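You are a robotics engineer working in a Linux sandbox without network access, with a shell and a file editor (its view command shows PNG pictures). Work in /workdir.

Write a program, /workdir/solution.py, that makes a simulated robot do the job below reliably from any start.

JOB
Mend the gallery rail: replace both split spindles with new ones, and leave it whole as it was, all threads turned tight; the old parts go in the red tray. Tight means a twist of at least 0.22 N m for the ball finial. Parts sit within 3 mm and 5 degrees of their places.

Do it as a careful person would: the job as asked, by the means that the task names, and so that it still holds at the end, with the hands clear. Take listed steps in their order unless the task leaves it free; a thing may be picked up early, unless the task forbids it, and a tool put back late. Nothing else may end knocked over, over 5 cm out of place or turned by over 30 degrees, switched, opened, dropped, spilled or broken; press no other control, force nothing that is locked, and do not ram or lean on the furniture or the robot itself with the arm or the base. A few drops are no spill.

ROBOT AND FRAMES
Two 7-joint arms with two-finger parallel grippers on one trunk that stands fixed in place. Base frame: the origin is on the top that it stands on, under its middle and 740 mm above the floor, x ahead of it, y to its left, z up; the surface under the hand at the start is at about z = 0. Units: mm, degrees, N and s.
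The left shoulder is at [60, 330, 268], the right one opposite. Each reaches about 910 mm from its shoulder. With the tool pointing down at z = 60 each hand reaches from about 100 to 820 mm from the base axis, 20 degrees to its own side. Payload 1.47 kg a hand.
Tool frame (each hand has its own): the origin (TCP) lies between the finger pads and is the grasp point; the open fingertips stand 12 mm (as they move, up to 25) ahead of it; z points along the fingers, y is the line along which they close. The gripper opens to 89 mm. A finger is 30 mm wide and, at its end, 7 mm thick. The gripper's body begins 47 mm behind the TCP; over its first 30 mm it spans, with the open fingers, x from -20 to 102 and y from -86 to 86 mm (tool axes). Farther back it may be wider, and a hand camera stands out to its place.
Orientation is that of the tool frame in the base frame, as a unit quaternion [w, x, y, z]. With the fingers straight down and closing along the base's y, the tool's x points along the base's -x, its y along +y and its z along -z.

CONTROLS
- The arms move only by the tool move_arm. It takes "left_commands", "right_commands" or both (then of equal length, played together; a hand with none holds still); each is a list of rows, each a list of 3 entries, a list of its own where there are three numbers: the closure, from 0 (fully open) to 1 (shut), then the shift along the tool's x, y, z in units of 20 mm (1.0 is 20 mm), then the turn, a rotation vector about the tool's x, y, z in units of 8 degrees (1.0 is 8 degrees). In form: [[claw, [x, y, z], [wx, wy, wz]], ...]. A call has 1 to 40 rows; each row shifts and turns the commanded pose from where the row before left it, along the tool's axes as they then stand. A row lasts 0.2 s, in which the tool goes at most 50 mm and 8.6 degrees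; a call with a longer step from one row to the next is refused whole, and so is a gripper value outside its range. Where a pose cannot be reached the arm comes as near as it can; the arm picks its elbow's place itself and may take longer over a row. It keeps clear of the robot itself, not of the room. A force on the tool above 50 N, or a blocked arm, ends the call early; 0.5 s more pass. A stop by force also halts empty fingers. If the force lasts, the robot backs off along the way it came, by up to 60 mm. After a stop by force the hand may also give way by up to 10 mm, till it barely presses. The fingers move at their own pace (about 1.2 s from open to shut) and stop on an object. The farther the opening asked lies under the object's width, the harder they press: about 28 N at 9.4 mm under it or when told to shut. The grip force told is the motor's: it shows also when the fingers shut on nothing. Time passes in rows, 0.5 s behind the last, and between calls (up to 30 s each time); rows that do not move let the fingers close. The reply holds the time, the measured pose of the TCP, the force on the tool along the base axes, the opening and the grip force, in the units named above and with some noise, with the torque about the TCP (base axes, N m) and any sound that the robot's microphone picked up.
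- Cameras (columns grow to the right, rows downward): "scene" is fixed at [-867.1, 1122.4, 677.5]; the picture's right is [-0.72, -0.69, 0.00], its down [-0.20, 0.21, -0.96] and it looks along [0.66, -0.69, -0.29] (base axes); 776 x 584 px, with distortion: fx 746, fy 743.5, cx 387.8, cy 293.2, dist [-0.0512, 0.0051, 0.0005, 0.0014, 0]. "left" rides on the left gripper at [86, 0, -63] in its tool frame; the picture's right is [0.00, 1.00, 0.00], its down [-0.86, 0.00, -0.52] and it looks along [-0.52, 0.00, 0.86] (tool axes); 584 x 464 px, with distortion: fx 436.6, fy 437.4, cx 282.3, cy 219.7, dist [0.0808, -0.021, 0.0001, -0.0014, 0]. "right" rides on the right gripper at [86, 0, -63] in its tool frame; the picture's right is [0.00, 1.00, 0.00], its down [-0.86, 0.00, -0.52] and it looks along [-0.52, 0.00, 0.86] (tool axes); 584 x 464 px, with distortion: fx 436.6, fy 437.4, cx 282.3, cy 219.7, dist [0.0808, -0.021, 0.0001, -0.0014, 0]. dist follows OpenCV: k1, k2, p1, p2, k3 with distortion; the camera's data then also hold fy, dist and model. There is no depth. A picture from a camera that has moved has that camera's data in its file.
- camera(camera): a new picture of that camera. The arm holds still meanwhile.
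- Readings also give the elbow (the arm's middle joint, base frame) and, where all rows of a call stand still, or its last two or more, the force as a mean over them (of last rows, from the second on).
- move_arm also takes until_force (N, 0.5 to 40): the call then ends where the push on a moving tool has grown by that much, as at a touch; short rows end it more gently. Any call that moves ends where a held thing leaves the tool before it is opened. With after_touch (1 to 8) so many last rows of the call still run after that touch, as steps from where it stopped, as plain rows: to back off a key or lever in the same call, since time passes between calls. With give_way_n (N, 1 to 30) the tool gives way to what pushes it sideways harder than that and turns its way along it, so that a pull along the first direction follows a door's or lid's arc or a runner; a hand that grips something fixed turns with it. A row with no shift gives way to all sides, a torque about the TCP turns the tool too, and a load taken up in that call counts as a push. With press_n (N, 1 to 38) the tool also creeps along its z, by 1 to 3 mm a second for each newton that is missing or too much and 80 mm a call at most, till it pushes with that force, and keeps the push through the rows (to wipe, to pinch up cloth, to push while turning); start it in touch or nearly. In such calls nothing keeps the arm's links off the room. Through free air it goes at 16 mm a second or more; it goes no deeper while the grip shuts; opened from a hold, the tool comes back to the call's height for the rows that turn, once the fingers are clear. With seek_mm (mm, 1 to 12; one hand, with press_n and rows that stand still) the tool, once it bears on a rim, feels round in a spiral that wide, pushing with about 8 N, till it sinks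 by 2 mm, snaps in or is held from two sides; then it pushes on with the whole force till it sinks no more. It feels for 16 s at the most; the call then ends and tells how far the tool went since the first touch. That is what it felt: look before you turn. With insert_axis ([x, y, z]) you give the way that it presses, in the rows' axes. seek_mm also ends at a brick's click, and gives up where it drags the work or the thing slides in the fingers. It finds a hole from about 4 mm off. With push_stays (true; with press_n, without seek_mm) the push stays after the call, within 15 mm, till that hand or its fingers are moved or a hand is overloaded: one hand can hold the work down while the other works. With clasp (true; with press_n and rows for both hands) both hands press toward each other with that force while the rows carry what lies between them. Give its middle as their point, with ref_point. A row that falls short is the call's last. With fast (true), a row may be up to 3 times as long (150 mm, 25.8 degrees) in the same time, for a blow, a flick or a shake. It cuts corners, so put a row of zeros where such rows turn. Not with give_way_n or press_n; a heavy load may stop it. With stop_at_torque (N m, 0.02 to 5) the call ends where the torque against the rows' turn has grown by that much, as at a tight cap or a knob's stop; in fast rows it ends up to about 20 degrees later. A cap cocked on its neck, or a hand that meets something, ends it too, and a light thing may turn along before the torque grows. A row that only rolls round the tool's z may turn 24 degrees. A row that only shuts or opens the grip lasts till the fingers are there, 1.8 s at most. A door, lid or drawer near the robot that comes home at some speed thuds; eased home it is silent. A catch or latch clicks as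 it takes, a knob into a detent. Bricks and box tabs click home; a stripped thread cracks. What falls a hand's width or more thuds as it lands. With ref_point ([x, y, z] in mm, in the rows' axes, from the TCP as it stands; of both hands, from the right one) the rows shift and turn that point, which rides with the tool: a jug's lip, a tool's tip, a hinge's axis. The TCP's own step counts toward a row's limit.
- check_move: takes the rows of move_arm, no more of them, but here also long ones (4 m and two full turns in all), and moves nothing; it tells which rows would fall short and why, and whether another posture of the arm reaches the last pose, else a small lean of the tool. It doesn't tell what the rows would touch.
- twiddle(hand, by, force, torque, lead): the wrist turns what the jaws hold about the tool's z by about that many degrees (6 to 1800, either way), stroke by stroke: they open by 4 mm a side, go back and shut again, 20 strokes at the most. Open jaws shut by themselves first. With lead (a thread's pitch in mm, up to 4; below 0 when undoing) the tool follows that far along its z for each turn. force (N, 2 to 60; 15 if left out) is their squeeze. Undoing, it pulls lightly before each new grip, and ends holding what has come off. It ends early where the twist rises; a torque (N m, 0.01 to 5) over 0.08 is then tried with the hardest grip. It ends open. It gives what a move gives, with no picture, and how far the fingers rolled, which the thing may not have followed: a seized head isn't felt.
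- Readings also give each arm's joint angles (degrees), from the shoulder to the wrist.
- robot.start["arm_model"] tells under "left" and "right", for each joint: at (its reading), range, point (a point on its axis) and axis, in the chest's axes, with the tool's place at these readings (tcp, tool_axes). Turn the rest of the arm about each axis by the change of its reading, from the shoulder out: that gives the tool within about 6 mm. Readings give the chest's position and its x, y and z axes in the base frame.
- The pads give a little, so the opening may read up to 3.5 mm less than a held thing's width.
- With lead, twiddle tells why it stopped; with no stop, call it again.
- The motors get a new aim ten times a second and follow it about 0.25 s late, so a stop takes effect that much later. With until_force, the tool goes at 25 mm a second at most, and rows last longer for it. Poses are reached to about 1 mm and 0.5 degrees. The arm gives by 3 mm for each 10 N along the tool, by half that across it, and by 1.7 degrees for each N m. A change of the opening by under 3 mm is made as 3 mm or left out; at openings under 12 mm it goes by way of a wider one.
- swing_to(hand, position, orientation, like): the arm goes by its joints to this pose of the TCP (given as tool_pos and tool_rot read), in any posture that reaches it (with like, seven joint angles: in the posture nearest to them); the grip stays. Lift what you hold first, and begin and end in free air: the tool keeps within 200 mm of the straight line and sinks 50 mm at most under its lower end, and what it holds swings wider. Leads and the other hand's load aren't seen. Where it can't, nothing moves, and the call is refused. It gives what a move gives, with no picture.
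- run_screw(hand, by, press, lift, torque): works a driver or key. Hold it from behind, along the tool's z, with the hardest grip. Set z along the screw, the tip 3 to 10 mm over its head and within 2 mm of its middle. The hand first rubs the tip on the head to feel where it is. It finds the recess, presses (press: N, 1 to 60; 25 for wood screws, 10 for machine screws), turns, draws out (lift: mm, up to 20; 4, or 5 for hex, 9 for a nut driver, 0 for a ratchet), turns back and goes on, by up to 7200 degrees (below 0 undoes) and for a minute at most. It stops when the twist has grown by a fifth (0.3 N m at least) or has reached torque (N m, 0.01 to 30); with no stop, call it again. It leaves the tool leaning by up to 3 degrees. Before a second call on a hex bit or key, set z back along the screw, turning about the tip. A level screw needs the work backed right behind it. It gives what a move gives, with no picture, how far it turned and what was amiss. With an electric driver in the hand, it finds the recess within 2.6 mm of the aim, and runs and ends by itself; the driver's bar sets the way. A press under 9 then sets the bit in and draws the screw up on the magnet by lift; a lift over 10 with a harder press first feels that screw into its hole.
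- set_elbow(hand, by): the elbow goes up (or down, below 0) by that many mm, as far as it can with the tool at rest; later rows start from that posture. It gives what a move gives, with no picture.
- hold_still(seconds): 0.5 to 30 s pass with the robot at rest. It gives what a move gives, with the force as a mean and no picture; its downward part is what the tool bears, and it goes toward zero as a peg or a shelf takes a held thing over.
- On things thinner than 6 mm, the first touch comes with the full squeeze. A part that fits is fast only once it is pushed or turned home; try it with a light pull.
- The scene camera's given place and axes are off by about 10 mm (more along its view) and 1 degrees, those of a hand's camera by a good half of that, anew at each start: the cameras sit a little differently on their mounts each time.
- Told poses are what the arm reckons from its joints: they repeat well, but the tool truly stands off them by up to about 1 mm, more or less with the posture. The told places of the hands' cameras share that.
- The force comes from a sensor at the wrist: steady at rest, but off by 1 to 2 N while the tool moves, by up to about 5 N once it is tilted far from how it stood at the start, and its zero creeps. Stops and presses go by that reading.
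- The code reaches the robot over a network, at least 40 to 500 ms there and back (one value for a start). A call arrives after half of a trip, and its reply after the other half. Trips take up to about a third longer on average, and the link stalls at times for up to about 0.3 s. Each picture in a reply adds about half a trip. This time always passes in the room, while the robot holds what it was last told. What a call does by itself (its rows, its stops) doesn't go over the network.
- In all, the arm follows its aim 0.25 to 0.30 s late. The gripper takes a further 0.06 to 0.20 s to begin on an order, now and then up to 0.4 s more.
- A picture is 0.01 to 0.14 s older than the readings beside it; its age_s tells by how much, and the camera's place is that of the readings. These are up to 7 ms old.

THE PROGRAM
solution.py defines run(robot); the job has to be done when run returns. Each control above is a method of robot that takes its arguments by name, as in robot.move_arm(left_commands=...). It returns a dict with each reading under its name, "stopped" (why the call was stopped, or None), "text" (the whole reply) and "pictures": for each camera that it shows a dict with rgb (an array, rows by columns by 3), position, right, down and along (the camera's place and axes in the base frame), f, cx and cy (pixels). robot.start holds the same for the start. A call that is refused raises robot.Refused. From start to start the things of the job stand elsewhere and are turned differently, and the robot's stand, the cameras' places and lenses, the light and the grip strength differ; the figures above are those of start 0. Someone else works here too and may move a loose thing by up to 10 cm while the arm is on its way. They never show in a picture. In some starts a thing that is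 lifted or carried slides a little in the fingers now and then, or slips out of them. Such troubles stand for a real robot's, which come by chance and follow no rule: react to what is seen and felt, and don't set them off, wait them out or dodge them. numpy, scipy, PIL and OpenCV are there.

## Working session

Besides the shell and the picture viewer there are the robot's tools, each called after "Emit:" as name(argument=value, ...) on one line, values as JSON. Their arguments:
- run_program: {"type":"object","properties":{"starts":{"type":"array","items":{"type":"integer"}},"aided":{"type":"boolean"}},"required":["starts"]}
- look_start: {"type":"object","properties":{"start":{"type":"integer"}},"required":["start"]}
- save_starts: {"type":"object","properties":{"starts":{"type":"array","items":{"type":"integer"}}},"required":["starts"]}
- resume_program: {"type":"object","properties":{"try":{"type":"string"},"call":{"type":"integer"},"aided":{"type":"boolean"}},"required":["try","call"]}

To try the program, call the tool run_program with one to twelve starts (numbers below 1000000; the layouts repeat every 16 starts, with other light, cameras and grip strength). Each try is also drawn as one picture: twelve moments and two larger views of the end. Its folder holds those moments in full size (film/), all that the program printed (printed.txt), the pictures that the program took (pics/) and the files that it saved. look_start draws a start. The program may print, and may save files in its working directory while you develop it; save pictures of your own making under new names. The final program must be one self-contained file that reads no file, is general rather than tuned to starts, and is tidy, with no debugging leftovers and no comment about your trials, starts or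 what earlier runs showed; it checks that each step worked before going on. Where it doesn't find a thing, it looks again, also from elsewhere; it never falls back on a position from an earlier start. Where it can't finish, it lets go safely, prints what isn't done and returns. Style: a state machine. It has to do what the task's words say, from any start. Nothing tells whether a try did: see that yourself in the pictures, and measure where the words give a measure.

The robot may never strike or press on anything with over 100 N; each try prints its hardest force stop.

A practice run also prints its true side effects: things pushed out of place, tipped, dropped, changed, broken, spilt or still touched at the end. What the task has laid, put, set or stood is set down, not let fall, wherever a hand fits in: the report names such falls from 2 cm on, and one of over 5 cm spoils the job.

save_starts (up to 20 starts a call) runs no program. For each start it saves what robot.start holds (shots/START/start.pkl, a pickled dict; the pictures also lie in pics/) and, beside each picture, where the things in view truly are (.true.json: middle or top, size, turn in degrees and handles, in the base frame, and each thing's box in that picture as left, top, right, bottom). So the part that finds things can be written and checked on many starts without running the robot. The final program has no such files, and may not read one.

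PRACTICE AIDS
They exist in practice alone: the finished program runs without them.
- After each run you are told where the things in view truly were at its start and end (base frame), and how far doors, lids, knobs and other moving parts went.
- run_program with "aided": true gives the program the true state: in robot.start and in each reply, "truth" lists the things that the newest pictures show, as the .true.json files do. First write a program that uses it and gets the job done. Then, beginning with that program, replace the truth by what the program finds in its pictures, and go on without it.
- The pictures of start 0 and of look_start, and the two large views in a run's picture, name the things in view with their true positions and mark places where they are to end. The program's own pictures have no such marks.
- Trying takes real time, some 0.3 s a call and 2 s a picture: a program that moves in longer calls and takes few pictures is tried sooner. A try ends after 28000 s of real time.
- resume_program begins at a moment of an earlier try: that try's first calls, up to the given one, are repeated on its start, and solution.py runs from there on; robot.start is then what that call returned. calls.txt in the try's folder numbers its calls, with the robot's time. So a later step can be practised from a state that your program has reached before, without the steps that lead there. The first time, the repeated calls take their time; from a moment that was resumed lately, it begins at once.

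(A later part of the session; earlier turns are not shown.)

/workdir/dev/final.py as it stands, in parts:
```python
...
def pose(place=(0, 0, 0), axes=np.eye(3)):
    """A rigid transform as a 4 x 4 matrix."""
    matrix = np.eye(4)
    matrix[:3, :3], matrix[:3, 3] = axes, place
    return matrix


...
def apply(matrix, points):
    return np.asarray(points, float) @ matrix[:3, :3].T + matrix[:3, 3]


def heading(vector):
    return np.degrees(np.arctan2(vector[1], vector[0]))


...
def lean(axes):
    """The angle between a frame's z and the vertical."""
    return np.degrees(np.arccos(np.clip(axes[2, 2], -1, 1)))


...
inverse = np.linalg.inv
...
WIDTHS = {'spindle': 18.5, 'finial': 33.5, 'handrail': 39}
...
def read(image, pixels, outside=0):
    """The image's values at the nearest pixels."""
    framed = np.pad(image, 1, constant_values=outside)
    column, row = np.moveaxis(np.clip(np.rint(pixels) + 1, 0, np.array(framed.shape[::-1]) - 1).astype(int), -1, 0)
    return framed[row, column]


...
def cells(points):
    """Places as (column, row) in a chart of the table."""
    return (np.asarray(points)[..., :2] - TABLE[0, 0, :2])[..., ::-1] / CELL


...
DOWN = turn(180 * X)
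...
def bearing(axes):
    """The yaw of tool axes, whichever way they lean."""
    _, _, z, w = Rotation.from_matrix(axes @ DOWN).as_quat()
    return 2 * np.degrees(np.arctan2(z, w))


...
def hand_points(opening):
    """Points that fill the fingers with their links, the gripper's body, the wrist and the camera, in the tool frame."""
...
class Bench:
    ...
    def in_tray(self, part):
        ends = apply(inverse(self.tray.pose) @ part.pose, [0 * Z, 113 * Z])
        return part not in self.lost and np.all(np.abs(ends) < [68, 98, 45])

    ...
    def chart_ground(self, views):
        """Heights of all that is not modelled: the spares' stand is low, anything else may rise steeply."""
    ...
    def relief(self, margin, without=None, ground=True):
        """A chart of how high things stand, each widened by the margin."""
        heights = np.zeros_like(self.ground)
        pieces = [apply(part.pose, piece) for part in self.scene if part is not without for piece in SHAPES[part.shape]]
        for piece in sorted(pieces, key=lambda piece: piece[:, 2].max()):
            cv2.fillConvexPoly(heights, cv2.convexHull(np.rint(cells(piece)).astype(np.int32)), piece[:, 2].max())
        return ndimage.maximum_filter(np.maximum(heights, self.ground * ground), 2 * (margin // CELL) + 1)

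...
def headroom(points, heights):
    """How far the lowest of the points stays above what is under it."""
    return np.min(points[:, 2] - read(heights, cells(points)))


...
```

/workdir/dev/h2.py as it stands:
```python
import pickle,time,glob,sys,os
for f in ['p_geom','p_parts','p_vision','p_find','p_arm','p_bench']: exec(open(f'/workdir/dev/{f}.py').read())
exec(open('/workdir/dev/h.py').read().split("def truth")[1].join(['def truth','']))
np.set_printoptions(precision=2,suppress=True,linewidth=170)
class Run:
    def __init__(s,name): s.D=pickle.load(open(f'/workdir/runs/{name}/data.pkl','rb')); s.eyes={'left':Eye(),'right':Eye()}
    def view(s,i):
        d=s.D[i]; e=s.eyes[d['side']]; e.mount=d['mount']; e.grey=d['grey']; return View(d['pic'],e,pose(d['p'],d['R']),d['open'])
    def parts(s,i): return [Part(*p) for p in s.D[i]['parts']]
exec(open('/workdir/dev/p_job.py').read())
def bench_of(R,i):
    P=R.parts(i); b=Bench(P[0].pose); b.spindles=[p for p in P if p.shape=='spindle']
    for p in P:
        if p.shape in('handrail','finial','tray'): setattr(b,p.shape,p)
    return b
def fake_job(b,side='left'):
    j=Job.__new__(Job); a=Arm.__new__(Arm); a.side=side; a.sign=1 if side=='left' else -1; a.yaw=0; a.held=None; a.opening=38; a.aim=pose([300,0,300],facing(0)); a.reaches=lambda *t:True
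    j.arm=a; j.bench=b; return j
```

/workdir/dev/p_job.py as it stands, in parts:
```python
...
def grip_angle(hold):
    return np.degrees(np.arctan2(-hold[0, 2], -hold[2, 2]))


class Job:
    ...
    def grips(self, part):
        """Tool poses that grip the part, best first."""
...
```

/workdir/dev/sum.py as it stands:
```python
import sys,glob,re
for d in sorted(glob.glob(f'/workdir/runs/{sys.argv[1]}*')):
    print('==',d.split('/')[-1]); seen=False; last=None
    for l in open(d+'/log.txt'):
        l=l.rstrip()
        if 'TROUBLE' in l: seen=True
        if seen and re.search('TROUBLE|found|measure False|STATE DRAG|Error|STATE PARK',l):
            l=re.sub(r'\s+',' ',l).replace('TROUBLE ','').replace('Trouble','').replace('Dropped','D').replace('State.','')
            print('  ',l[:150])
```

Emit:
run_program(starts=[0,4,8,20,21,22], aided=true)

```text
start 0: the program ran to its end; ended at 1139 s after 530 calls; force stops 0; side effects: none; picture: runs/018_start0/film.png
truly, at the start (base frame, mm): turned spindle middle [205.0, 140.0, 67.0], turned -90.0 degrees; turned spindle middle [242.0, 303.0, 65.0], turned -90.0 degrees; turned spindle middle [205.0, 30.0, 67.0], turned -90.0 degrees; turned spindle middle [242.0, 247.0, 65.0], turned -90.0 degrees; turned spindle middle [205.0, -135.0, 67.0], turned -90.0 degrees; turned spindle middle [205.0, -190.0, 67.0], turned -90.0 degrees; handrail middle [205.0, -25.0, 122.0], turned -90.0 degrees; ball finial middle [205.0, -25.0, 157.0], turned -90.0 degrees; split spindle middle [205.0, 85.0, 67.0], turned -90.0 degrees; split spindle middle [205.0, -80.0, 67.0], turned -90.0 degrees; rail leaflet middle [522.0, -345.0, 133.0], turned -79.0 degrees; gallery rail base middle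 [205.0, -25.0, 72.0], turned -90.0 degrees; red tray middle [275.0, -345.0, 20.0], turned -90.0 degrees
truly, at the end (base frame, mm): turned spindle middle [205.0, 140.0, 67.0], turned -90.0 degrees; turned spindle middle [242.0, 303.0, 65.0], turned -90.0 degrees; turned spindle middle [205.0, 31.0, 67.0], turned -90.0 degrees; turned spindle middle [242.0, 247.0, 65.0], turned -90.0 degrees; turned spindle middle [205.0, -134.0, 67.0], turned -90.0 degrees; turned spindle middle [205.0, -190.0, 67.0], turned -90.0 degrees; handrail middle [326.0, -25.0, 10.0], turned -98.0 degrees; ball finial middle [399.0, 176.0, 25.0], turned -91.0 degrees; split spindle middle [326.0, -234.0, 11.0], turned 137.0 degrees; split spindle middle [280.0, -368.0, 15.0], turned 90.0 degrees; scrap tray top [273.0, -346.0, 4.0], turned -90.0 degrees; rail leaflet middle [528.0, -346.0, 133.0], turned -81.0 degrees; red tray middle [273.0, -346.0, 20.0], turned -90.0 degrees
truly, parts that move: near roller conveyor number twenty-seven roller turns from 0 (shut) to 360 (open) degrees: 0 at the start, 0 to 0 on the way, 0 at the end
PARK: (injected) finial at [400. 175.  57.]
PARK: (injected) handrail at [326. -24.  82.]
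DISCARD: (injected) split at [ 297. -236.  140.]
DRAG: the spindle had to be drawn into the open
DRAG: the spindle had to be drawn into the open
DRAG: the spindle had to be drawn into the open
DRAG: the spindle had to be drawn into the open
DRAG: the spindle had to be drawn into the open
Not done: a split spindle is not in the tray; a sound spindle is missing from the rail; the handrail is not on; the finial is not on and tight

start 4: the program ran to its end; ended at 740 s after 368 calls; force stops 1, the hardest at 50 N; side effects: none; picture: runs/018_start4/film.png
truly, at the start (base frame, mm): turned spindle middle [205.0, 240.0, 67.0], turned -90.0 degrees; turned spindle middle [242.0, 403.0, 65.0], turned -90.0 degrees; turned spindle middle [205.0, 130.0, 67.0], turned -90.0 degrees; turned spindle middle [242.0, 347.0, 65.0], turned -90.0 degrees; turned spindle middle [205.0, -35.0, 67.0], turned -90.0 degrees; turned spindle middle [205.0, -90.0, 67.0], turned -90.0 degrees; handrail middle [205.0, 75.0, 122.0], turned -90.0 degrees; ball finial middle [205.0, 75.0, 157.0], turned -90.0 degrees; split spindle middle [205.0, 185.0, 67.0], turned -90.0 degrees; split spindle middle [205.0, 20.0, 67.0], turned -90.0 degrees; scrap tray top [275.0, -245.0, 4.0], turned -90.0 degrees; rail leaflet middle [551.0, -217.0, 133.0], turned -107.0 degrees; gallery rail base middle [205.0, 75.0, 72.0], turned -90.0 degrees; red tray middle [275.0, -245.0, 20.0], turned -90.0 degrees
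truly, at the end (base frame, mm): turned spindle middle [205.0, 240.0, 67.0], turned -89.0 degrees; turned spindle middle [242.0, 403.0, 65.0], turned -90.0 degrees; turned spindle middle [205.0, 131.0, 67.0], turned -91.0 degrees; turned spindle middle [242.0, 347.0, 65.0], turned -90.0 degrees; turned spindle middle [205.0, -35.0, 67.0], turned -89.0 degrees; turned spindle middle [204.0, -90.0, 67.0], turned -92.0 degrees; handrail middle [324.0, 76.0, 10.0], turned -90.0 degrees; ball finial middle [390.0, 274.0, 25.0], turned -90.0 degrees; split spindle middle [290.0, 70.0, 11.0], turned 178.0 degrees; split spindle middle [280.0, -270.0, 15.0], turned 91.0 degrees; scrap tray top [275.0, -245.0, 4.0], turned -90.0 degrees; red tray middle [275.0, -245.0, 20.0], turned -90.0 degrees
DISCARD: (injected) split at [278.  50. 138.]
DRAG: the spindle had to be drawn into the open
DRAG: the spindle had to be drawn into the open
DRAG: the right arm was stopped: stopped in row 5 (right hand): the force on the tool passed its limit at 50 N (the readings are from after the stop); the commanded pose is now the measured one
DRAG: the spindle had to be drawn into the open
DRAG: the spindle had to be drawn into the open
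Not done: a split spindle is not in the tray; a sound spindle is missing from the rail; the handrail is not on; the finial is not on and tight

start 8: the program ran to its end; ended at 781 s after 353 calls; force stops 0; side effects: none; picture: runs/018_start8/film.png
truly, at the start (base frame, mm): turned spindle middle [205.0, 190.0, 67.0], turned -90.0 degrees; turned spindle middle [242.0, 353.0, 65.0], turned -90.0 degrees; turned spindle middle [205.0, 80.0, 67.0], turned -90.0 degrees; turned spindle middle [242.0, 297.0, 65.0], turned -90.0 degrees; turned spindle middle [205.0, -85.0, 67.0], turned -90.0 degrees; turned spindle middle [205.0, -140.0, 67.0], turned -90.0 degrees; handrail middle [205.0, 25.0, 122.0], turned -90.0 degrees; ball finial middle [205.0, 25.0, 157.0], turned -90.0 degrees; split spindle middle [205.0, 135.0, 67.0], turned -90.0 degrees; split spindle middle [205.0, -30.0, 67.0], turned -90.0 degrees; scrap tray top [275.0, -295.0, 4.0], turned -90.0 degrees; rail leaflet middle [528.0, -320.0, 133.0], turned -97.0 degrees; gallery rail base middle [205.0, 25.0, 72.0], turned -90.0 degrees; red tray middle [275.0, -295.0, 20.0], turned -90.0 degrees
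truly, at the end (base frame, mm): turned spindle middle [204.0, 190.0, 67.0], turned -90.0 degrees; turned spindle middle [242.0, 353.0, 65.0], turned -90.0 degrees; turned spindle middle [204.0, 80.0, 67.0], turned -90.0 degrees; turned spindle middle [242.0, 297.0, 65.0], turned -90.0 degrees; turned spindle middle [204.0, -85.0, 67.0], turned -90.0 degrees; turned spindle middle [204.0, -140.0, 67.0], turned -90.0 degrees; handrail middle [324.0, 25.0, 10.0], turned -90.0 degrees; ball finial middle [402.0, 225.0, 25.0], turned -106.0 degrees; split spindle middle [204.0, 135.0, 67.0], turned -90.0 degrees; split spindle middle [265.0, -128.0, 11.0], turned -20.0 degrees; scrap tray top [275.0, -295.0, 4.0], turned -90.0 degrees; rail leaflet middle [528.0, -320.0, 133.0], turned -97.0 degrees; red tray middle [275.0, -295.0, 20.0], turned -90.0 degrees
DISCARD: (injected) split at [ 282. -152.  139.]
DRAG: the spindle had to be drawn into the open
DRAG: the spindle had to be drawn into the open
DRAG: the spindle had to be drawn into the open
DRAG: the spindle had to be drawn into the open
DRAG: the spindle had to be drawn into the open
Not done: a split spindle is not in the tray; a sound spindle is missing from the rail; the handrail is not on; the finial is not on and tight

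start 20: the program ran to its end; ended at 1051 s after 446 calls; force stops 0; side effects: none; picture: runs/018_start20/film.png
truly, at the start (base frame, mm): turned spindle middle [205.0, 240.0, 67.0], turned -90.0 degrees; turned spindle middle [242.0, 403.0, 65.0], turned -90.0 degrees; turned spindle middle [205.0, 130.0, 67.0], turned -90.0 degrees; turned spindle middle [242.0, 347.0, 65.0], turned -90.0 degrees; turned spindle middle [205.0, -35.0, 67.0], turned -90.0 degrees; turned spindle middle [205.0, -90.0, 67.0], turned -90.0 degrees; handrail middle [205.0, 75.0, 122.0], turned -90.0 degrees; ball finial middle [205.0, 75.0, 157.0], turned -90.0 degrees; split spindle middle [205.0, 185.0, 67.0], turned -90.0 degrees; split spindle middle [205.0, 20.0, 67.0], turned -90.0 degrees; rail leaflet middle [551.0, -217.0, 133.0], turned -107.0 degrees; gallery rail base middle [205.0, 75.0, 72.0], turned -90.0 degrees
truly, at the end (base frame, mm): turned spindle middle [204.0, 240.0, 67.0], turned -90.0 degrees; turned spindle middle [242.0, 403.0, 65.0], turned -90.0 degrees; turned spindle middle [204.0, 130.0, 67.0], turned -90.0 degrees; turned spindle middle [242.0, 347.0, 65.0], turned -90.0 degrees; turned spindle middle [204.0, -35.0, 67.0], turned -90.0 degrees; turned spindle middle [204.0, -90.0, 67.0], turned -90.0 degrees; handrail middle [365.0, 76.0, 10.0], turned -90.0 degrees; ball finial middle [291.0, 75.0, 16.0], turned 122.0 degrees; split spindle middle [273.0, 134.0, 11.0], turned -23.0 degrees; split spindle middle [283.0, -263.0, 15.0], turned 90.0 degrees; scrap tray top [275.0, -245.0, 4.0], turned -90.0 degrees; red tray middle [275.0, -245.0, 20.0], turned -90.0 degrees
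PARK: (injected) finial at [266. 139. 196.]
DISCARD: (injected) split at [276.  62. 141.]
DRAG: the spindle had to be drawn into the open
DRAG: the spindle had to be drawn into the open
DRAG: the spindle had to be drawn into the open
DRAG: the spindle had to be drawn into the open
DRAG: the spindle had to be drawn into the open
Not done: a split spindle is not in the tray; a sound spindle is missing from the rail; the handrail is not on; the finial is not on and tight

start 21: the program ran to its end; ended at 835 s after 426 calls; force stops 1, the hardest at 50 N; side effects: none; picture: runs/018_start21/film.png
truly, at the start (base frame, mm): turned spindle middle [205.0, 240.0, 67.0], turned -90.0 degrees; turned spindle middle [205.0, 130.0, 67.0], turned -90.0 degrees; turned spindle middle [205.0, -35.0, 67.0], turned -90.0 degrees; turned spindle middle [205.0, -90.0, 67.0], turned -90.0 degrees; handrail middle [205.0, 75.0, 122.0], turned -90.0 degrees; ball finial middle [205.0, 75.0, 157.0], turned -90.0 degrees; split spindle middle [205.0, 185.0, 67.0], turned -90.0 degrees; split spindle middle [205.0, 20.0, 67.0], turned -90.0 degrees; scrap tray top [275.0, -245.0, 4.0], turned -90.0 degrees; rail leaflet middle [556.0, -185.0, 133.0], turned -92.0 degrees; gallery rail base middle [205.0, 75.0, 72.0], turned -90.0 degrees; red tray middle [275.0, -245.0, 20.0], turned -90.0 degrees
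truly, at the end (base frame, mm): turned spindle middle [205.0, 241.0, 67.0], turned -90.0 degrees; turned spindle middle [242.0, 403.0, 65.0], turned -90.0 degrees; turned spindle middle [205.0, 131.0, 67.0], turned -90.0 degrees; turned spindle middle [242.0, 347.0, 65.0], turned -90.0 degrees; turned spindle middle [205.0, -34.0, 67.0], turned -90.0 degrees; turned spindle middle [204.0, -89.0, 67.0], turned -90.0 degrees; handrail middle [316.0, 78.0, 10.0], turned -91.0 degrees; ball finial middle [398.0, 294.0, 25.0], turned -44.0 degrees; split spindle middle [205.0, 185.0, 67.0], turned -90.0 degrees; split spindle middle [274.0, -52.0, 11.0], turned 1.0 degrees; scrap tray top [275.0, -245.0, 4.0], turned -90.0 degrees; red tray middle [275.0, -245.0, 20.0], turned -90.0 degrees
PARK: (injected) finial at [256. 127. 195.]
PARK: the finial did not stay where it was put
PARK: (injected) handrail at [326.  76.  54.]
DISCARD: (injected) split at [268. -13. 137.]
DRAG: the spindle had to be drawn into the open
DRAG: the right arm was stopped: stopped in row 4 (right hand): the force on the tool passed its limit at 50 N (the readings are from after the stop); the commanded pose is now the measured one
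DRAG: the spindle had to be drawn into the open
DRAG: the spindle had to be drawn into the open
DRAG: the spindle had to be drawn into the open
Not done: a split spindle is not in the tray; a sound spindle is missing from the rail; the handrail is not on; the finial is not on and tight

start 22: the program ran to its end; ended at 2458 s after 1640 calls; force stops 0; side effects: none; picture: runs/018_start22/film.png
truly, at the start (base frame, mm): turned spindle middle [205.0, 240.0, 67.0], turned -90.0 degrees; turned spindle middle [242.0, 403.0, 65.0], turned -90.0 degrees; turned spindle middle [205.0, 130.0, 67.0], turned -90.0 degrees; turned spindle middle [242.0, 347.0, 65.0], turned -90.0 degrees; turned spindle middle [205.0, -35.0, 67.0], turned -90.0 degrees; turned spindle middle [205.0, -90.0, 67.0], turned -90.0 degrees; handrail middle [205.0, 75.0, 122.0], turned -90.0 degrees; ball finial middle [205.0, 75.0, 157.0], turned -90.0 degrees; split spindle middle [205.0, 185.0, 67.0], turned -90.0 degrees; split spindle middle [205.0, 20.0, 67.0], turned -90.0 degrees; scrap tray top [275.0, -245.0, 4.0], turned -90.0 degrees; rail leaflet middle [598.0, -138.0, 133.0], turned -81.0 degrees; gallery rail base middle [205.0, 75.0, 72.0], turned -90.0 degrees; red tray middle [275.0, -245.0, 20.0], turned -90.0 degrees; near roller conveyor number twenty-seven roller middle [810.0, -90.0, 12.0], turned to 0.0 degrees (shut 0.0, open 360.0)
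truly, at the end (base frame, mm): turned spindle middle [204.0, 240.0, 67.0], turned -91.0 degrees; turned spindle middle [405.0, 286.0, 11.0], turned -68.0 degrees; turned spindle middle [205.0, 130.0, 67.0], turned -90.0 degrees; turned spindle middle [205.0, 185.0, 67.0], turned -90.0 degrees; turned spindle middle [205.0, -35.0, 67.0], turned -90.0 degrees; turned spindle middle [204.0, -90.0, 67.0], turned -90.0 degrees; handrail middle [321.0, 73.0, 10.0], turned -107.0 degrees; ball finial middle [443.0, -28.0, 16.0], turned -116.0 degrees; split spindle middle [282.0, -227.0, 15.0], turned 90.0 degrees; split spindle middle [277.0, -266.0, 15.0], turned 88.0 degrees; scrap tray top [275.0, -245.0, 4.0], turned -90.0 degrees; red tray middle [275.0, -245.0, 20.0], turned -90.0 degrees
truly, parts that move: near roller conveyor number twenty-seven roller turns from 0 (shut) to 360 (open) degrees: 0 at the start, 0 to 0 on the way, 0 at the end
PARK: (injected) finial at [389. 275. 108.]
PARK: (injected) handrail at [324.  75. 186.]
DISCARD: (injected) split at [ 310. -266.  104.]
SEAT_SPINDLE: (injected) new at [254. 197. 144.]
DRAG: the spindle had to be drawn into the open
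DRAG: the spindle had to be drawn into the open
DRAG: the spindle had to be drawn into the open
Not done: a sound spindle is missing from the rail; the handrail is not on; the finial is not on and tight
```

```bash
cd /workdir; python dev/sum.py 018_start22 | tail -30; cat > dev/g1.py <<'E'
exec(open('/workdir/dev/h2.py').read())
name,side=sys.argv[1],sys.argv[2]
R=Run(name)
idx=[i for i,d in enumerate(R.D) if d['tag']=='CHOOSE'][-1]
b=bench_of(R,idx); j=fake_job(b,side)
for p in b.spindles:
    if lean(p.pose)>45 and not b.in_tray(p):
        print(p.tint,p.middle,lean(p.pose),heading(p.pose[:,2]),p.lowest)
        H=b.relief(0,without=p); pts=hand_points(WIDTHS['spindle']+18)
        for t in j.grips(p):
            hs=[headroom(apply(t@pose(-k*Z),pts),H) for k in (0,25,60)]
            P=apply(t,pts); k=np.argmin(P[:,2]-read(H,cells(P)))
            print(t[:3,3],'yaw %.0f lean %.0f y_z %.2f ang %.0f'%(bearing(t[:3,:3]),lean(t@pose(axes=DOWN)),t[2,1],grip_angle(inverse(t)@p.pose)),np.array(hs),pts[k])
E
python dev/g1.py 018_start22 left; python dev/g1.py 018_start0 right; grep -n "check" runs/018_start22/log.txt | tail -5
```

```text
   [1316] STATE PARK ('spindle', 'new') SEAT_SPINDLE
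   [1355] STATE PARK ('spindle', 'new') SEAT_SPINDLE
   [1392] STATE PARK ('spindle', 'new') SEAT_SPINDLE
   [1431] STATE PARK ('spindle', 'new') SEAT_SPINDLE
   [1469] STATE PARK ('spindle', 'new') SEAT_SPINDLE
   [1507] STATE PARK ('spindle', 'new') SEAT_SPINDLE
   [1546] STATE PARK ('spindle', 'new') SEAT_SPINDLE
   [1584] STATE PARK ('spindle', 'new') SEAT_SPINDLE
   [1622] STATE PARK ('spindle', 'new') SEAT_SPINDLE
   [1660] STATE PARK ('spindle', 'new') SEAT_SPINDLE
   [1698] STATE PARK ('spindle', 'new') SEAT_SPINDLE
   [1736] STATE PARK ('spindle', 'new') SEAT_SPINDLE
   [1774] STATE PARK ('spindle', 'new') SEAT_SPINDLE
   [1812] STATE PARK ('spindle', 'new') SEAT_SPINDLE
   [1850] STATE PARK ('spindle', 'new') SEAT_SPINDLE
   [1888] STATE PARK ('spindle', 'new') SEAT_SPINDLE
   [1926] STATE PARK ('spindle', 'new') SEAT_SPINDLE
   [1964] STATE PARK ('spindle', 'new') SEAT_SPINDLE
   [2002] STATE PARK ('spindle', 'new') SEAT_SPINDLE
   [2040] STATE PARK ('spindle', 'new') SEAT_SPINDLE
   [2078] STATE PARK ('spindle', 'new') SEAT_SPINDLE
   [2117] STATE PARK ('spindle', 'new') SEAT_SPINDLE
   [2155] STATE PARK ('spindle', 'new') SEAT_SPINDLE
   [2195] STATE PARK ('spindle', 'new') SEAT_SPINDLE
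   [2233] STATE PARK ('spindle', 'new') SEAT_SPINDLE
   [2274] STATE PARK ('spindle', 'new') SEAT_SPINDLE
   [2312] STATE PARK ('spindle', 'new') SEAT_SPINDLE
   [2349] STATE PARK ('spindle', 'new') SEAT_SPINDLE
   [2387] STATE PARK ('spindle', 'new') SEAT_SPINDLE
   [2426] STATE PARK ('spindle', 'new') SEAT_SPINDLE
new [404.32 286.29  12.09] 93.5865849948906 19.72275748349803 -0.08347646189706204
[442.12 299.84  13.44] yaw 200 lean 54 y_z -0.00 ang 40 [-10.56   4.28  25.05] [-15.    18.25  20.1 ]
[442.45 298.9   13.31] yaw 206 lean 55 y_z 0.26 ang 40 [-16.39  -2.09  17.92] [-15.   -25.25  20.1 ]
[441.77 300.78  13.31] yaw 193 lean 55 y_z -0.26 ang 40 [-16.39  -2.09  17.92] [-15.    25.25  20.1 ]
[442.27 299.9   16.13] yaw 200 lean 39 y_z -0.00 ang 55 [-9.57  9.97 37.33] [-11.    18.25  24.1 ]
[442.83 298.29  15.91] yaw 204 lean 41 y_z 0.26 ang 55 [-15.43   3.42  29.8 ] [-11.   -25.25  24.1 ]
[441.68 301.49  15.91] yaw 195 lean 41 y_z -0.26 ang 55 [-15.43   3.42  29.8 ] [-11.    25.25  24.1 ]
[444.12 300.56  28.07] yaw 200 lean 34 y_z -0.00 ang 60 [ 1.9  22.73 51.89] [-11.    25.25  24.1 ]
[445.71 296.02  27.44] yaw 203 lean 37 y_z 0.26 ang 60 [-4.35 15.74 43.86] [-11.   -25.25  24.1 ]
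[442.46 305.07  27.44] yaw 196 lean 37 y_z -0.26 ang 60 [-4.35 15.74 43.86] [-11.    25.25  24.1 ]
[441.58 299.65  25.88] yaw 200 lean 19 y_z -0.00 ang 75 [-0.48 23.22 56.39] [-11.    25.25  24.1 ]
[442.96 295.68  25.32] yaw 201 lean 24 y_z 0.26 ang 75 [-6.66 16.21 48.24] [-11.   -25.25  24.1 ]
[440.13 303.59  25.32] yaw 198 lean 24 y_z -0.26 ang 75 [-6.66 16.21 48.24] [-11.    25.25  24.1 ]
[440.34 299.2   24.73] yaw 200 lean 4 y_z -0.00 ang 90 [-0.02 24.93 59.86] [-11.    18.25  24.1 ]
[440.34 299.2   24.73] yaw 20 lean 4 y_z 0.00 ang -90 [-0.02 24.93 59.86] [ 11.   -18.25  24.1 ]
[439.   302.85  24.21] yaw 200 lean 15 y_z -0.26 ang 90 [-6.23 17.87 51.61] [-11.    25.25  24.1 ]
[441.62 295.54  24.21] yaw 199 lean 15 y_z 0.26 ang 90 [-6.23 17.87 51.61] [-11.   -25.25  24.1 ]
[441.62 295.54  24.21] yaw 19 lean 15 y_z -0.26 ang -90 [-6.23 17.87 51.61] [11.   25.25 24.1 ]
[439.   302.85  24.21] yaw 20 lean 15 y_z 0.26 ang -90 [-6.23 17.87 51.61] [ 11.   -25.25  24.1 ]
[444.12 300.56  28.07] yaw 20 lean 34 y_z 0.00 ang -60 [ 1.9  22.73 51.89] [ 11.   -25.25  24.1 ]
[442.46 305.07  27.44] yaw 16 lean 37 y_z 0.26 ang -60 [-4.35 15.74 43.86] [ 11.   -25.25  24.1 ]
[445.71 296.02  27.44] yaw 23 lean 37 y_z -0.26 ang -60 [-4.35 15.74 43.86] [11.   25.25 24.1 ]
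[436.97 298.    28.54] yaw 200 lean 26 y_z -0.00 ang 120 [ 2.06 24.45 55.8 ] [11.   18.25 24.1 ]
[435.31 302.51  27.91] yaw 204 lean 30 y_z -0.26 ang 120 [-4.19 17.46 47.78] [11.   25.25 24.1 ]
[438.56 293.45  27.91] yaw 195 lean 30 y_z 0.26 ang 120 [-4.19 17.46 47.78] [ 11.   -25.25  24.1 ]
split [ 324.53 -235.81   10.44] 92.26224354874859 48.4335986527841 -0.7986012362852701
[ 347.87 -209.48   11.51] yaw 228 lean 37 y_z -0.00 ang 55 [-33.26  -6.7   33.42] [-11.    21.75  24.1 ]
[ 348.35 -209.9    11.43] yaw 233 lean 40 y_z 0.26 ang 55 [-27.74  -0.86  26.02] [-11.    18.25  24.1 ]
[ 347.4  -209.06   11.43] yaw 224 lean 40 y_z -0.26 ang 55 [-35.76 -13.34  20.  ] [-5.5  25.25 24.1 ]
[ 352.33 -204.45   27.39] yaw 228 lean 32 y_z -0.00 ang 60 [-14.86  12.16  51.87] [-5.5  21.75 24.1 ]
[ 355.91 -207.66   26.76] yaw 232 lean 35 y_z 0.26 ang 60 [-11.    15.27  43.84] [-11.    25.25  24.1 ]
[ 348.71 -201.28   26.76] yaw 225 lean 35 y_z -0.26 ang 60 [-21.21   2.04  36.29] [-5.5  25.25 24.1 ]
[ 350.57 -206.44   25.13] yaw 228 lean 17 y_z -0.00 ang 75 [-18.44   8.7   48.76] [-5.5  25.25 24.1 ]
[ 353.7  -209.24   24.58] yaw 230 lean 23 y_z 0.26 ang 75 [-11.62  15.71  47.98] [-5.5  25.25 24.1 ]
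[ 347.41 -203.67   24.58] yaw 227 lean 23 y_z -0.26 ang 75 [-23.1   -0.05  32.24] [ 0.   25.25 24.1 ]
[ 349.71 -207.4    23.95] yaw 228 lean 2 y_z -0.00 ang 90 [-19.06   5.92  41.11] [ 0.   25.25 24.1 ]
[ 346.8  -204.84   23.44] yaw 229 lean 15 y_z -0.26 ang 90 [-25.06  -1.15  32.21] [ 5.5  25.25 24.1 ]
[ 352.6  -209.99   23.44] yaw 228 lean 15 y_z 0.26 ang 90 [-13.81  12.35  51.12] [ 5.5  18.25 24.1 ]
[ 349.71 -207.4    23.95] yaw 48 lean 2 y_z 0.00 ang -90 [-19.06   5.92  41.11] [  0.   -25.25  24.1 ]
[ 352.6  -209.99   23.44] yaw 48 lean 15 y_z -0.26 ang -90 [-13.81  12.35  51.12] [ -5.5  -18.25  24.1 ]
[ 346.8  -204.84   23.44] yaw 49 lean 15 y_z 0.26 ang -90 [-25.06  -1.15  32.21] [ -5.5  -25.25  24.1 ]
[ 352.33 -204.45   27.39] yaw 48 lean 32 y_z 0.00 ang -60 [-14.86  12.16  51.87] [  5.5  -21.75  24.1 ]
[ 348.71 -201.28   26.76] yaw 45 lean 35 y_z 0.26 ang -60 [-21.21   2.04  36.29] [  5.5  -25.25  24.1 ]
[ 355.91 -207.66   26.76] yaw 52 lean 35 y_z -0.26 ang -60 [-11.    15.27  43.84] [ 11.   -25.25  24.1 ]
[ 347.29 -210.14   27.69] yaw 228 lean 28 y_z -0.00 ang 120 [-20.09   2.03  33.01] [108. -18. -48.]
[ 343.67 -206.97   27.06] yaw 233 lean 31 y_z -0.26 ang 120 [-24.96  -3.57  26.38] [108.  18. -48.]
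[ 350.87 -213.35   27.06] yaw 224 lean 31 y_z 0.26 ang 120 [-24.96  -3.57  26.38] [108. -18. -48.]
110:[342]    check right hand would fall short: row 3 (row 3: the arm is stretched; short by 85.0 mm and 27.0 degrees; no clear posture reaches the last pose from here; it does with the tool turned by [21.0, -21.0, -3.0
111:[342]    check right hand would fall short: row 3 (row 3: the arm is stretched; short by 131.0 mm and 38.0 degrees; no clear posture reaches the last pose from here)
```

```bash
cd /workdir; awk '/INJECT new/{f=1} f' runs/018_start22/log.txt | cut -c1-210 | grep -v -e " look " -e " rail " | sed -n '30,150p'
```

```text
[730]    move l [268.  266.9  45.3] yaw -0 pitch -0 F [-1.1  0.7  5.5] o 0.0 q4,7 179.0 13.0  
[734]    move l [326.7 267.2  44.2] yaw -0 pitch 0 F [-2.9 -0.9  4.2] o 0.0 q4,7 168.0 11.0 {'until_force': 15} 
[734]    TRUE turned[273, 268, 11] y2 t92 handra[301, 77, 10] y-100 t0 galler[205, 75, 72] y-90 t0 red tr[275, -245, 20] y-90 t0
[735]    move l [326.3 267.4  93.7] yaw -0 pitch -0 F [-1.6 -0.2  0.3] o 0.0 q4,7 166.0 11.0  
[735] TROUBLE Dropped('the spindle had to be drawn into the open')
[735] STATE SEARCH ('spindle', 'new') State.SEAT_SPINDLE
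[736]    move l [326.3 267.4  93.4] yaw -0 pitch -0 F [-1.5 -0.2  0.2] o 22.7 q4,7 166.0 11.0  
[742]    move l [299.2 429.2 399.2] yaw 0 pitch -0 F [-1.6 -0.4  0.3] o 22.7 q4,7 123.0 -11.0  
[744]    move l [299.1 429.2 399.3] yaw 0 pitch -0 F [-1.5 -0.6  0.3] o 88.9 q4,7 123.0 -11.0  
[745]    move l [299.1 429.1 399.3] yaw 0 pitch -0 F [-1.5 -0.5  0.3] o 88.9 q4,7 123.0 -11.0  
[746]    move r [ 300.3 -429.6  399.4] yaw 0 pitch 0 F [-0.2 -0.4  0.4] o 37.4 q4,7 122.0 -22.0  
[748]    move l [358.5 320.5 378.9] yaw 0 pitch -16 F [-1.5 -0.2  0.3] o 88.9 q4,7 135.0 3.0  
[751]    move l [358.5  39.9 379.3] yaw 0 pitch -16 F [-1.5 -0.5  0.2] o 88.9 q4,7 116.0 38.0  
[755]    move l [300.1 430.1 399.2] yaw 0 pitch -0 F [-1.4 -0.5  0.3] o 88.9 q4,7 122.0 -10.0  
[757]    move r [ 358.5 -319.7  379.4] yaw -0 pitch -16 F [-0.9 -0.7  0.5] o 37.4 q4,7 135.0 -9.0  
[760]    move r [359.1 -39.9 379.2] yaw 0 pitch -16 F [-1.1 -0.9  0.6] o 37.4 q4,7 115.0 25.0  
[764]    move r [ 300.  -429.6  399.4] yaw 0 pitch -0 F [-0.3 -0.3  0.6] o 37.4 q4,7 123.0 -20.0  
[767]    move l [314.5 318.4 254.1] yaw 60 pitch -3 F [-1.2 -0.5  0.5] o 88.9 q4,7 151.0 55.0  
[770]    move l [392.7 259.9 235.6] yaw -0 pitch 9 F [-1.7 -0.3  0.4] o 88.9 q4,7 133.0 8.0  
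[774]    move l [316.1 201.8 255.2] yaw -60 pitch -3 F [-1.5 -0.3  0.2] o 88.9 q4,7 148.0 -38.0  
[774]  found [282. 260.  40.] ['spindle/new mid=[272.9 268.5  12. ] lean=92.7 ERR=[-0.1  0.5  1. ] t92']
[774] STATE CHOOSE ('spindle', 'new') State.SEAT_SPINDLE
[778]    move l [336.  151.  254.2] yaw 15 pitch 17 F [-1.6 -0.4  0.2] o 88.9 q4,7 129.0 32.0  
[781]    move l [336.   -0.4 253.5] yaw -15 pitch 17 F [-1.6 -0.3  0.5] o 88.9 q4,7 107.0 30.0  
[781] STATE GRASP ('spindle', 'new') State.SEAT_SPINDLE
[784]    move l [336.1  -0.  253.5] yaw -15 pitch 17 F [-1.5 -0.4  0.5] o 38.2 q4,7 107.0 30.0  
[784] STATE DRAG ('spindle', 'new') State.SEAT_SPINDLE
[786]    move l [336.1  -0.  253.4] yaw -15 pitch 17 F [-1.4 -0.3  0.4] o 0.0 q4,7 107.0 30.0  
[789]    move l [273.1 268.9  88.1] yaw 0 pitch 0 F [-2.   0.1  0.1] o 0.0 q4,7 176.0 8.0  
[794]    move l [273.1 268.4  45.8] yaw 0 pitch -0 F [-1.5 -0.5  0.3] o 0.0 q4,7 178.0 8.0 {'until_force': 3} stopped in row 24 (left hand): the force on the tool changed by as much as was asked; the 
[794]    TRUE turned[276, 268, 11] y5 t92
[795]    move l [273.8 268.3  45.1] yaw 0 pitch -0 F [-1.8 -0.2  4. ] o 0.0 q4,7 178.0 8.0  
[799]    move l [332.7 268.3  44.6] yaw 0 pitch -0 F [-1.6 -0.3  0.7] o 0.0 q4,7 167.0 8.0 {'until_force': 15} 
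[799]    TRUE turned[296, 268, 11] y-175 t92 handra[306, 77, 10] y-102 t0
[801]    move l [332.4 268.6  94.1] yaw 0 pitch -0 F [-1.4 -0.8  0.5] o 0.0 q4,7 165.0 7.0  
[801] TROUBLE Dropped('the spindle had to be drawn into the open')
[801] STATE SEARCH ('spindle', 'new') State.SEAT_SPINDLE
[802]    move l [332.5 268.6  94. ] yaw 0 pitch -0 F [-1.3 -0.6  0.2] o 22.7 q4,7 165.0 7.0  
[808]    move l [300.7 431.1 399.9] yaw -0 pitch -0 F [-1.2 -0.6  0.4] o 22.7 q4,7 122.0 -16.0  
[810]    move l [300.4 431.1 399.8] yaw -0 pitch -0 F [-1.2 -0.5  0.4] o 88.9 q4,7 122.0 -16.0  
[811]    move l [300.4 431.1 399.8] yaw -0 pitch -0 F [-1.2 -0.5  0.5] o 88.9 q4,7 122.0 -16.0  
[812]    move r [ 300.  -429.6  399.4] yaw 0 pitch -0 F [-0.3 -0.7  0.8] o 37.4 q4,7 123.0 -20.0  
[814]    move l [359.1 320.6 379.1] yaw 0 pitch -16 F [-1.4 -0.5  0.4] o 88.9 q4,7 135.0 -2.0  
[817]    move l [359.5  41.  378.9] yaw 0 pitch -16 F [-1.1 -0.2  0.4] o 88.9 q4,7 116.0 34.0  
[821]    move l [300.5 430.7 399.8] yaw -0 pitch 0 F [-1.3 -0.4  0.5] o 88.9 q4,7 122.0 -15.0  
[823]    move r [ 358.9 -320.4  378.9] yaw -0 pitch -16 F [-1.  -1.   0.8] o 38.2 q4,7 135.0 -7.0  
[826]    move r [358.9 -39.7 379.4] yaw 0 pitch -16 F [-1.  -1.   0.7] o 37.4 q4,7 116.0 27.0  
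[830]    move r [ 300.2 -430.7  399.2] yaw 0 pitch -0 F [-0.4 -0.8  0.5] o 37.4 q4,7 122.0 -19.0  
[833]    move l [339.7 319.9 246. ] yaw 60 pitch -3 F [-1.3 -0.8  0.6] o 88.9 q4,7 149.0 52.0  
[836]    move l [417.7 260.7 228.1] yaw -0 pitch 9 F [-1.2 -0.2  0.5] o 88.9 q4,7 129.0 6.0  
[839]    move l [340.4 202.6 246.7] yaw -60 pitch -3 F [-1.3 -0.2  0.5] o 88.9 q4,7 146.0 -44.0  
[839]  found [306. 260.  32.] ['spindle/new mid=[296.1 268.6  11.5] lean=92.3 ERR=[0.1 0.6 0.5] t92']
[839] STATE CHOOSE ('spindle', 'new') State.SEAT_SPINDLE
[844]    move l [337.  151.4 254. ] yaw 15 pitch 17 F [-0.7  0.1  0.6] o 88.9 q4,7 129.0 30.0  
[846]    move l [337.2  -0.4 254.1] yaw -15 pitch 17 F [-1.4 -0.3  0.7] o 88.9 q4,7 107.0 31.0  
[846] STATE GRASP ('spindle', 'new') State.SEAT_SPINDLE
[849]    move l [336.8   0.1 253.9] yaw -15 pitch 17 F [-1.4  0.1  0.5] o 38.5 q4,7 107.0 30.0  
[849] STATE DRAG ('spindle', 'new') State.SEAT_SPINDLE
[851]    move l [336.7   0.1 253.9] yaw -15 pitch 17 F [-1.1 -0.3  0.6] o 0.0 q4,7 107.0 30.0  
[854]    move l [295.6 269.1  87.5] yaw 0 pitch 0 F [-1.5 -0.7  0.3] o 0.0 q4,7 172.0 2.0  
[860]    move l [296.1 267.8  45. ] yaw 0 pitch -0 F [-1.3 -0.6  1.4] o 0.0 q4,7 174.0 2.0 {'until_force': 3} stopped in row 25 (left hand): the force on the tool changed by as much as was asked; the 
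[861]    move l [296.6 267.7  45.3] yaw 0 pitch -0 F [-3.   0.2  6.5] o 0.0 q4,7 174.0 2.0  
[865]    move l [354.9 268.1  44.2] yaw 0 pitch -0 F [-2.5 -1.2  4.5] o 0.0 q4,7 163.0 5.0 {'until_force': 15} 
[865]    TRUE turned[309, 269, 11] y-168 t92 handra[324, 78, 10] y-108 t0
[866]    move l [355.4 268.1  93.4] yaw 0 pitch -0 F [-1.2 -0.2  0.2] o 0.0 q4,7 161.0 3.0  
[866] TROUBLE Dropped('the spindle had to be drawn into the open')
[866] STATE SEARCH ('spindle', 'new') State.SEAT_SPINDLE
[868]    move l [355.3 268.3  93.3] yaw 0 pitch -0 F [-1.2  0.   0.1] o 22.7 q4,7 161.0 3.0  
[873]    move l [300.7 431.  398.8] yaw 0 pitch 0 F [-1.4 -0.4  0.4] o 22.7 q4,7 122.0 -20.0  
[874]    move l [300.8 429.8 399.7] yaw -0 pitch 0 F [-1.2 -0.6  0.4] o 22.7 q4,7 122.0 -20.0  
[876]    move l [300.9 429.9 399.7] yaw -0 pitch 0 F [-1.1 -0.6  0.2] o 88.9 q4,7 122.0 -20.0  
[877]    move l [300.9 429.9 399.7] yaw -0 pitch 0 F [-1.2 -0.5  0. ] o 88.9 q4,7 122.0 -20.0  
[878]    move r [ 299.7 -429.8  399.5] yaw 0 pitch -0 F [-0.5 -0.5  0.6] o 37.4 q4,7 123.0 -19.0  
[880]    move l [358.8 320.2 379.5] yaw 0 pitch -16 F [-1.5 -0.6  0.4] o 88.9 q4,7 135.0 -8.0  
[883]    move l [358.5  40.2 378.9] yaw 0 pitch -16 F [-1.1 -0.3  0.3] o 88.9 q4,7 116.0 27.0  
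[887]    move l [300.3 431.  399.9] yaw -0 pitch -0 F [-0.9 -0.6 -0.5] o 88.9 q4,7 122.0 -20.0  
[888]    move r [ 359.  -319.3  379.3] yaw 0 pitch -16 F [-1.5 -1.   0.7] o 37.4 q4,7 135.0 -6.0  
[892]    move r [358.1 -39.3 378.5] yaw 0 pitch -16 F [-1.2 -0.9  0.9] o 37.4 q4,7 116.0 29.0  
[893]    move r [358.2 -41.4 379.6] yaw 0 pitch -16 F [-1.5 -1.1  0.9] o 37.4 q4,7 116.0 29.0  
[896]    move r [ 300.5 -431.   400.1] yaw 0 pitch -0 F [-1.1 -0.5  0.9] o 37.4 q4,7 122.0 -18.0  
[899]    move l [345.5 330.8 245.9] yaw 60 pitch -3 F [-1.1 -0.4  0.7] o 88.9 q4,7 148.0 46.0  
[903]    move l [422.7 272.3 228.1] yaw -0 pitch 9 F [-1.3 -0.3  0.1] o 88.9 q4,7 128.0 3.0  
[906]    move l [346.1 213.4 246.5] yaw -60 pitch -3 F [-1.2 -0.3  0.4] o 88.9 q4,7 146.0 -50.0  
[906]  found [312. 272.  32.] ['spindle/new mid=[308.8 268.7  11.2] lean=92.3 ERR=[-0.2 -0.3  0.2] t92']
[906] STATE CHOOSE ('spindle', 'new') State.SEAT_SPINDLE
[910]    move l [336.1 151.4 253.7] yaw 15 pitch 17 F [-1.4 -0.2  0.5] o 88.9 q4,7 129.0 26.0  
[913]    move l [336.1  -0.5 254.1] yaw -15 pitch 17 F [-1.3 -0.9  0.5] o 88.9 q4,7 107.0 31.0  
[913] STATE SEARCH ('spindle', 'new') State.SEAT_SPINDLE
[915]    move l [335.9  -0.  254. ] yaw -15 pitch 17 F [-1.3 -0.4  0.3] o 88.9 q4,7 107.0 31.0  
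[922]    move l [298.7 429.9 400. ] yaw 0 pitch 0 F [-0.8 -0.5  0.4] o 88.9 q4,7 122.0 -21.0  
[923]    move l [298.6 429.5 400.4] yaw 0 pitch 0 F [-1.2 -0.5  0.3] o 88.9 q4,7 122.0 -21.0  
[924]    move l [298.6 429.5 400.4] yaw 0 pitch 0 F [-1.  -0.3  0.3] o 88.9 q4,7 122.0 -21.0  
[924]    move r [ 300.6 -430.5  399.9] yaw 0 pitch 0 F [-0.5 -0.9  0.7] o 37.4 q4,7 122.0 -18.0  
[926]    move l [358.4 320.4 379.6] yaw 0 pitch -16 F [-0.3 -0.6  0.5] o 88.9 q4,7 135.0 -9.0  
[929]    move l [357.9  40.5 379.5] yaw -0 pitch -16 F [-1.1 -0.5  0.2] o 88.9 q4,7 116.0 25.0  
[933]    move l [299.9 430.6 399.8] yaw -0 pitch -0 F [-1.2 -0.1  0. ] o 88.9 q4,7 122.0 -21.0  
[935]    move r [ 359.6 -321.   379.4] yaw -0 pitch -16 F [-1.3 -1.2  0.8] o 37.4 q4,7 135.0 -5.0  
[938]    move r [358.6 -40.8 379.4] yaw -0 pitch -16 F [-1.4 -1.   1. ] o 37.4 q4,7 116.0 30.0  
[942]    move r [ 300.9 -431.   399.8] yaw 0 pitch -0 F [-0.7 -0.9  0.7] o 37.4 q4,7 122.0 -18.0  
[943]    move l [299.8 430.1 399.5] yaw -0 pitch -0 F [-1.2 -0.4  0.1] o 88.9 q4,7 122.0 -21.0  
[948]    move r [365.1 108.9 270.4] yaw 60 pitch -3 F [-1.1 -0.3  1.1] o 38.2 q4,7 100.0 1.0  
[951]    move r [441.4  49.1 251.8] yaw 0 pitch 9 F [-0.6 -1.   0.5] o 37.4 q4,7 89.0 48.0  
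[954]    move r [363.3  -8.8 270.3] yaw -60 pitch -3 F [-0.5 -0.9  0.6] o 37.4 q4,7 116.0 106.0  
[954]  found [330.  50.  56.] ['handrail/dark mid=[311.2  40.8   9.7] lean=0.6 ERR=[-12.8 -37.2  -0.3] t0']
[954] STATE CHOOSE ('spindle', 'new') State.SEAT_SPINDLE
[962]    move r [336.9 150.7 253.8] yaw 15 pitch 17 F [ 0.2 -0.8  0.3] o 37.4 q4,7 74.0 50.0  
[964]    move r [335.6  -1.4 253.4] yaw -15 pitch 17 F [ 0.  -0.8  0.7] o 37.4 q4,7 115.0 52.0  
[969]    move r [ 299.8 -430.7  400.9] yaw 0 pitch 0 F [-0.5 -1.2  0.7] o 37.4 q4,7 122.0 -13.0  
[969] STATE CHOOSE ('spindle', 'new') State.SEAT_SPINDLE
[972]    move l [336.5 149.6 253.6] yaw 15 pitch 17 F [-1.2  0.4  0.1] o 88.9 q4,7 129.0 27.0  
[975]    move l [337.1  -0.8 254.1] yaw -15 pitch 17 F [-1.5 -0.2  0.5] o 88.9 q4,7 107.0 32.0  
[975] STATE GRASP ('spindle', 'new') State.SEAT_SPINDLE
[978]    move l [337.3  -0.3 254. ] yaw -15 pitch 17 F [-1.4 -0.4  0.6] o 38.2 q4,7 107.0 32.0  
[983]    move l [316.4 221.9 156.7] yaw 100 pitch -16 F [-1.3 -0.6  0.4] o 38.2 q4,7 151.0 104.0  
[985]    move l [318.6 212.3  86.2] yaw 100 pitch -18 F [-1.2 -0.2  0.4] o 38.2 q4,7 154.0 109.0  
[985]  measure True spindle/new mid=[309.3 268.6   9.3] lean=90.9 ERR=[ 0.3 -0.4 -1.7] t92 cover 1.00
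[987]    move l [315.5 231.4  69.9] yaw 100 pitch -1 F [-1.  -0.3  0.5] o 38.2 q4,7 165.0 92.0 {'until_force': 8} 
[990]    move l [315.9 231.6  25.6] yaw 100 pitch -1 F [-1.1 -0.5  0.3] o 38.2 q4,7 166.0 94.0 {'until_force': 8} 
[991]    move l [315.7 231.5  25.9] yaw 100 pitch -1 F [-1.2 -0.4  0.2] o 18.4 q4,7 166.0 94.0  
[991]  gauge 0.82 [93.8 -0.2 13.8] angle 91.6
[991] STATE LIFT ('spindle', 'new') State.SEAT_SPINDLE
```

```bash
cd /workdir; cat > dev/g2.py <<'E'
exec(open('/workdir/dev/h2.py').read())
out=[]
for name in sys.argv[1:]:
    R=Run(name)
    idx=[i for i,d in enumerate(R.D) if d['tag']=='SURVEY'][-1]
    b=bench_of(R,idx+1); views=[R.view(i) for i in range(4)]
    for v,i in zip(views,range(4)):
        k=[d for d in R.D if d['side']==R.D[i]['side']][-1]; v.eye.mount=k['mount']
    b.chart_ground(views)
    H=b.relief(0); im=cv2.applyColorMap(np.clip(H*2,0,255).astype(np.uint8),cv2.COLORMAP_JET)[::-1,::-1].copy()
    for x in range(0,760,100): cv2.line(im,(0,379-x//2),(699,379-x//2),(255,255,255),1)
    for y in range(-700,700,100): cv2.line(im,(699-(y+700)//2,0),(699-(y+700)//2,379),(255,255,255),1)
    out.append(im)
cv2.imwrite('/workdir/view/m.png',np.vstack([np.hstack(out[i:i+2]) for i in range(0,len(out),2)]))
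E
python dev/g2.py 018_start0 018_start4 018_start8 018_start22
```

```text
(no output)
```

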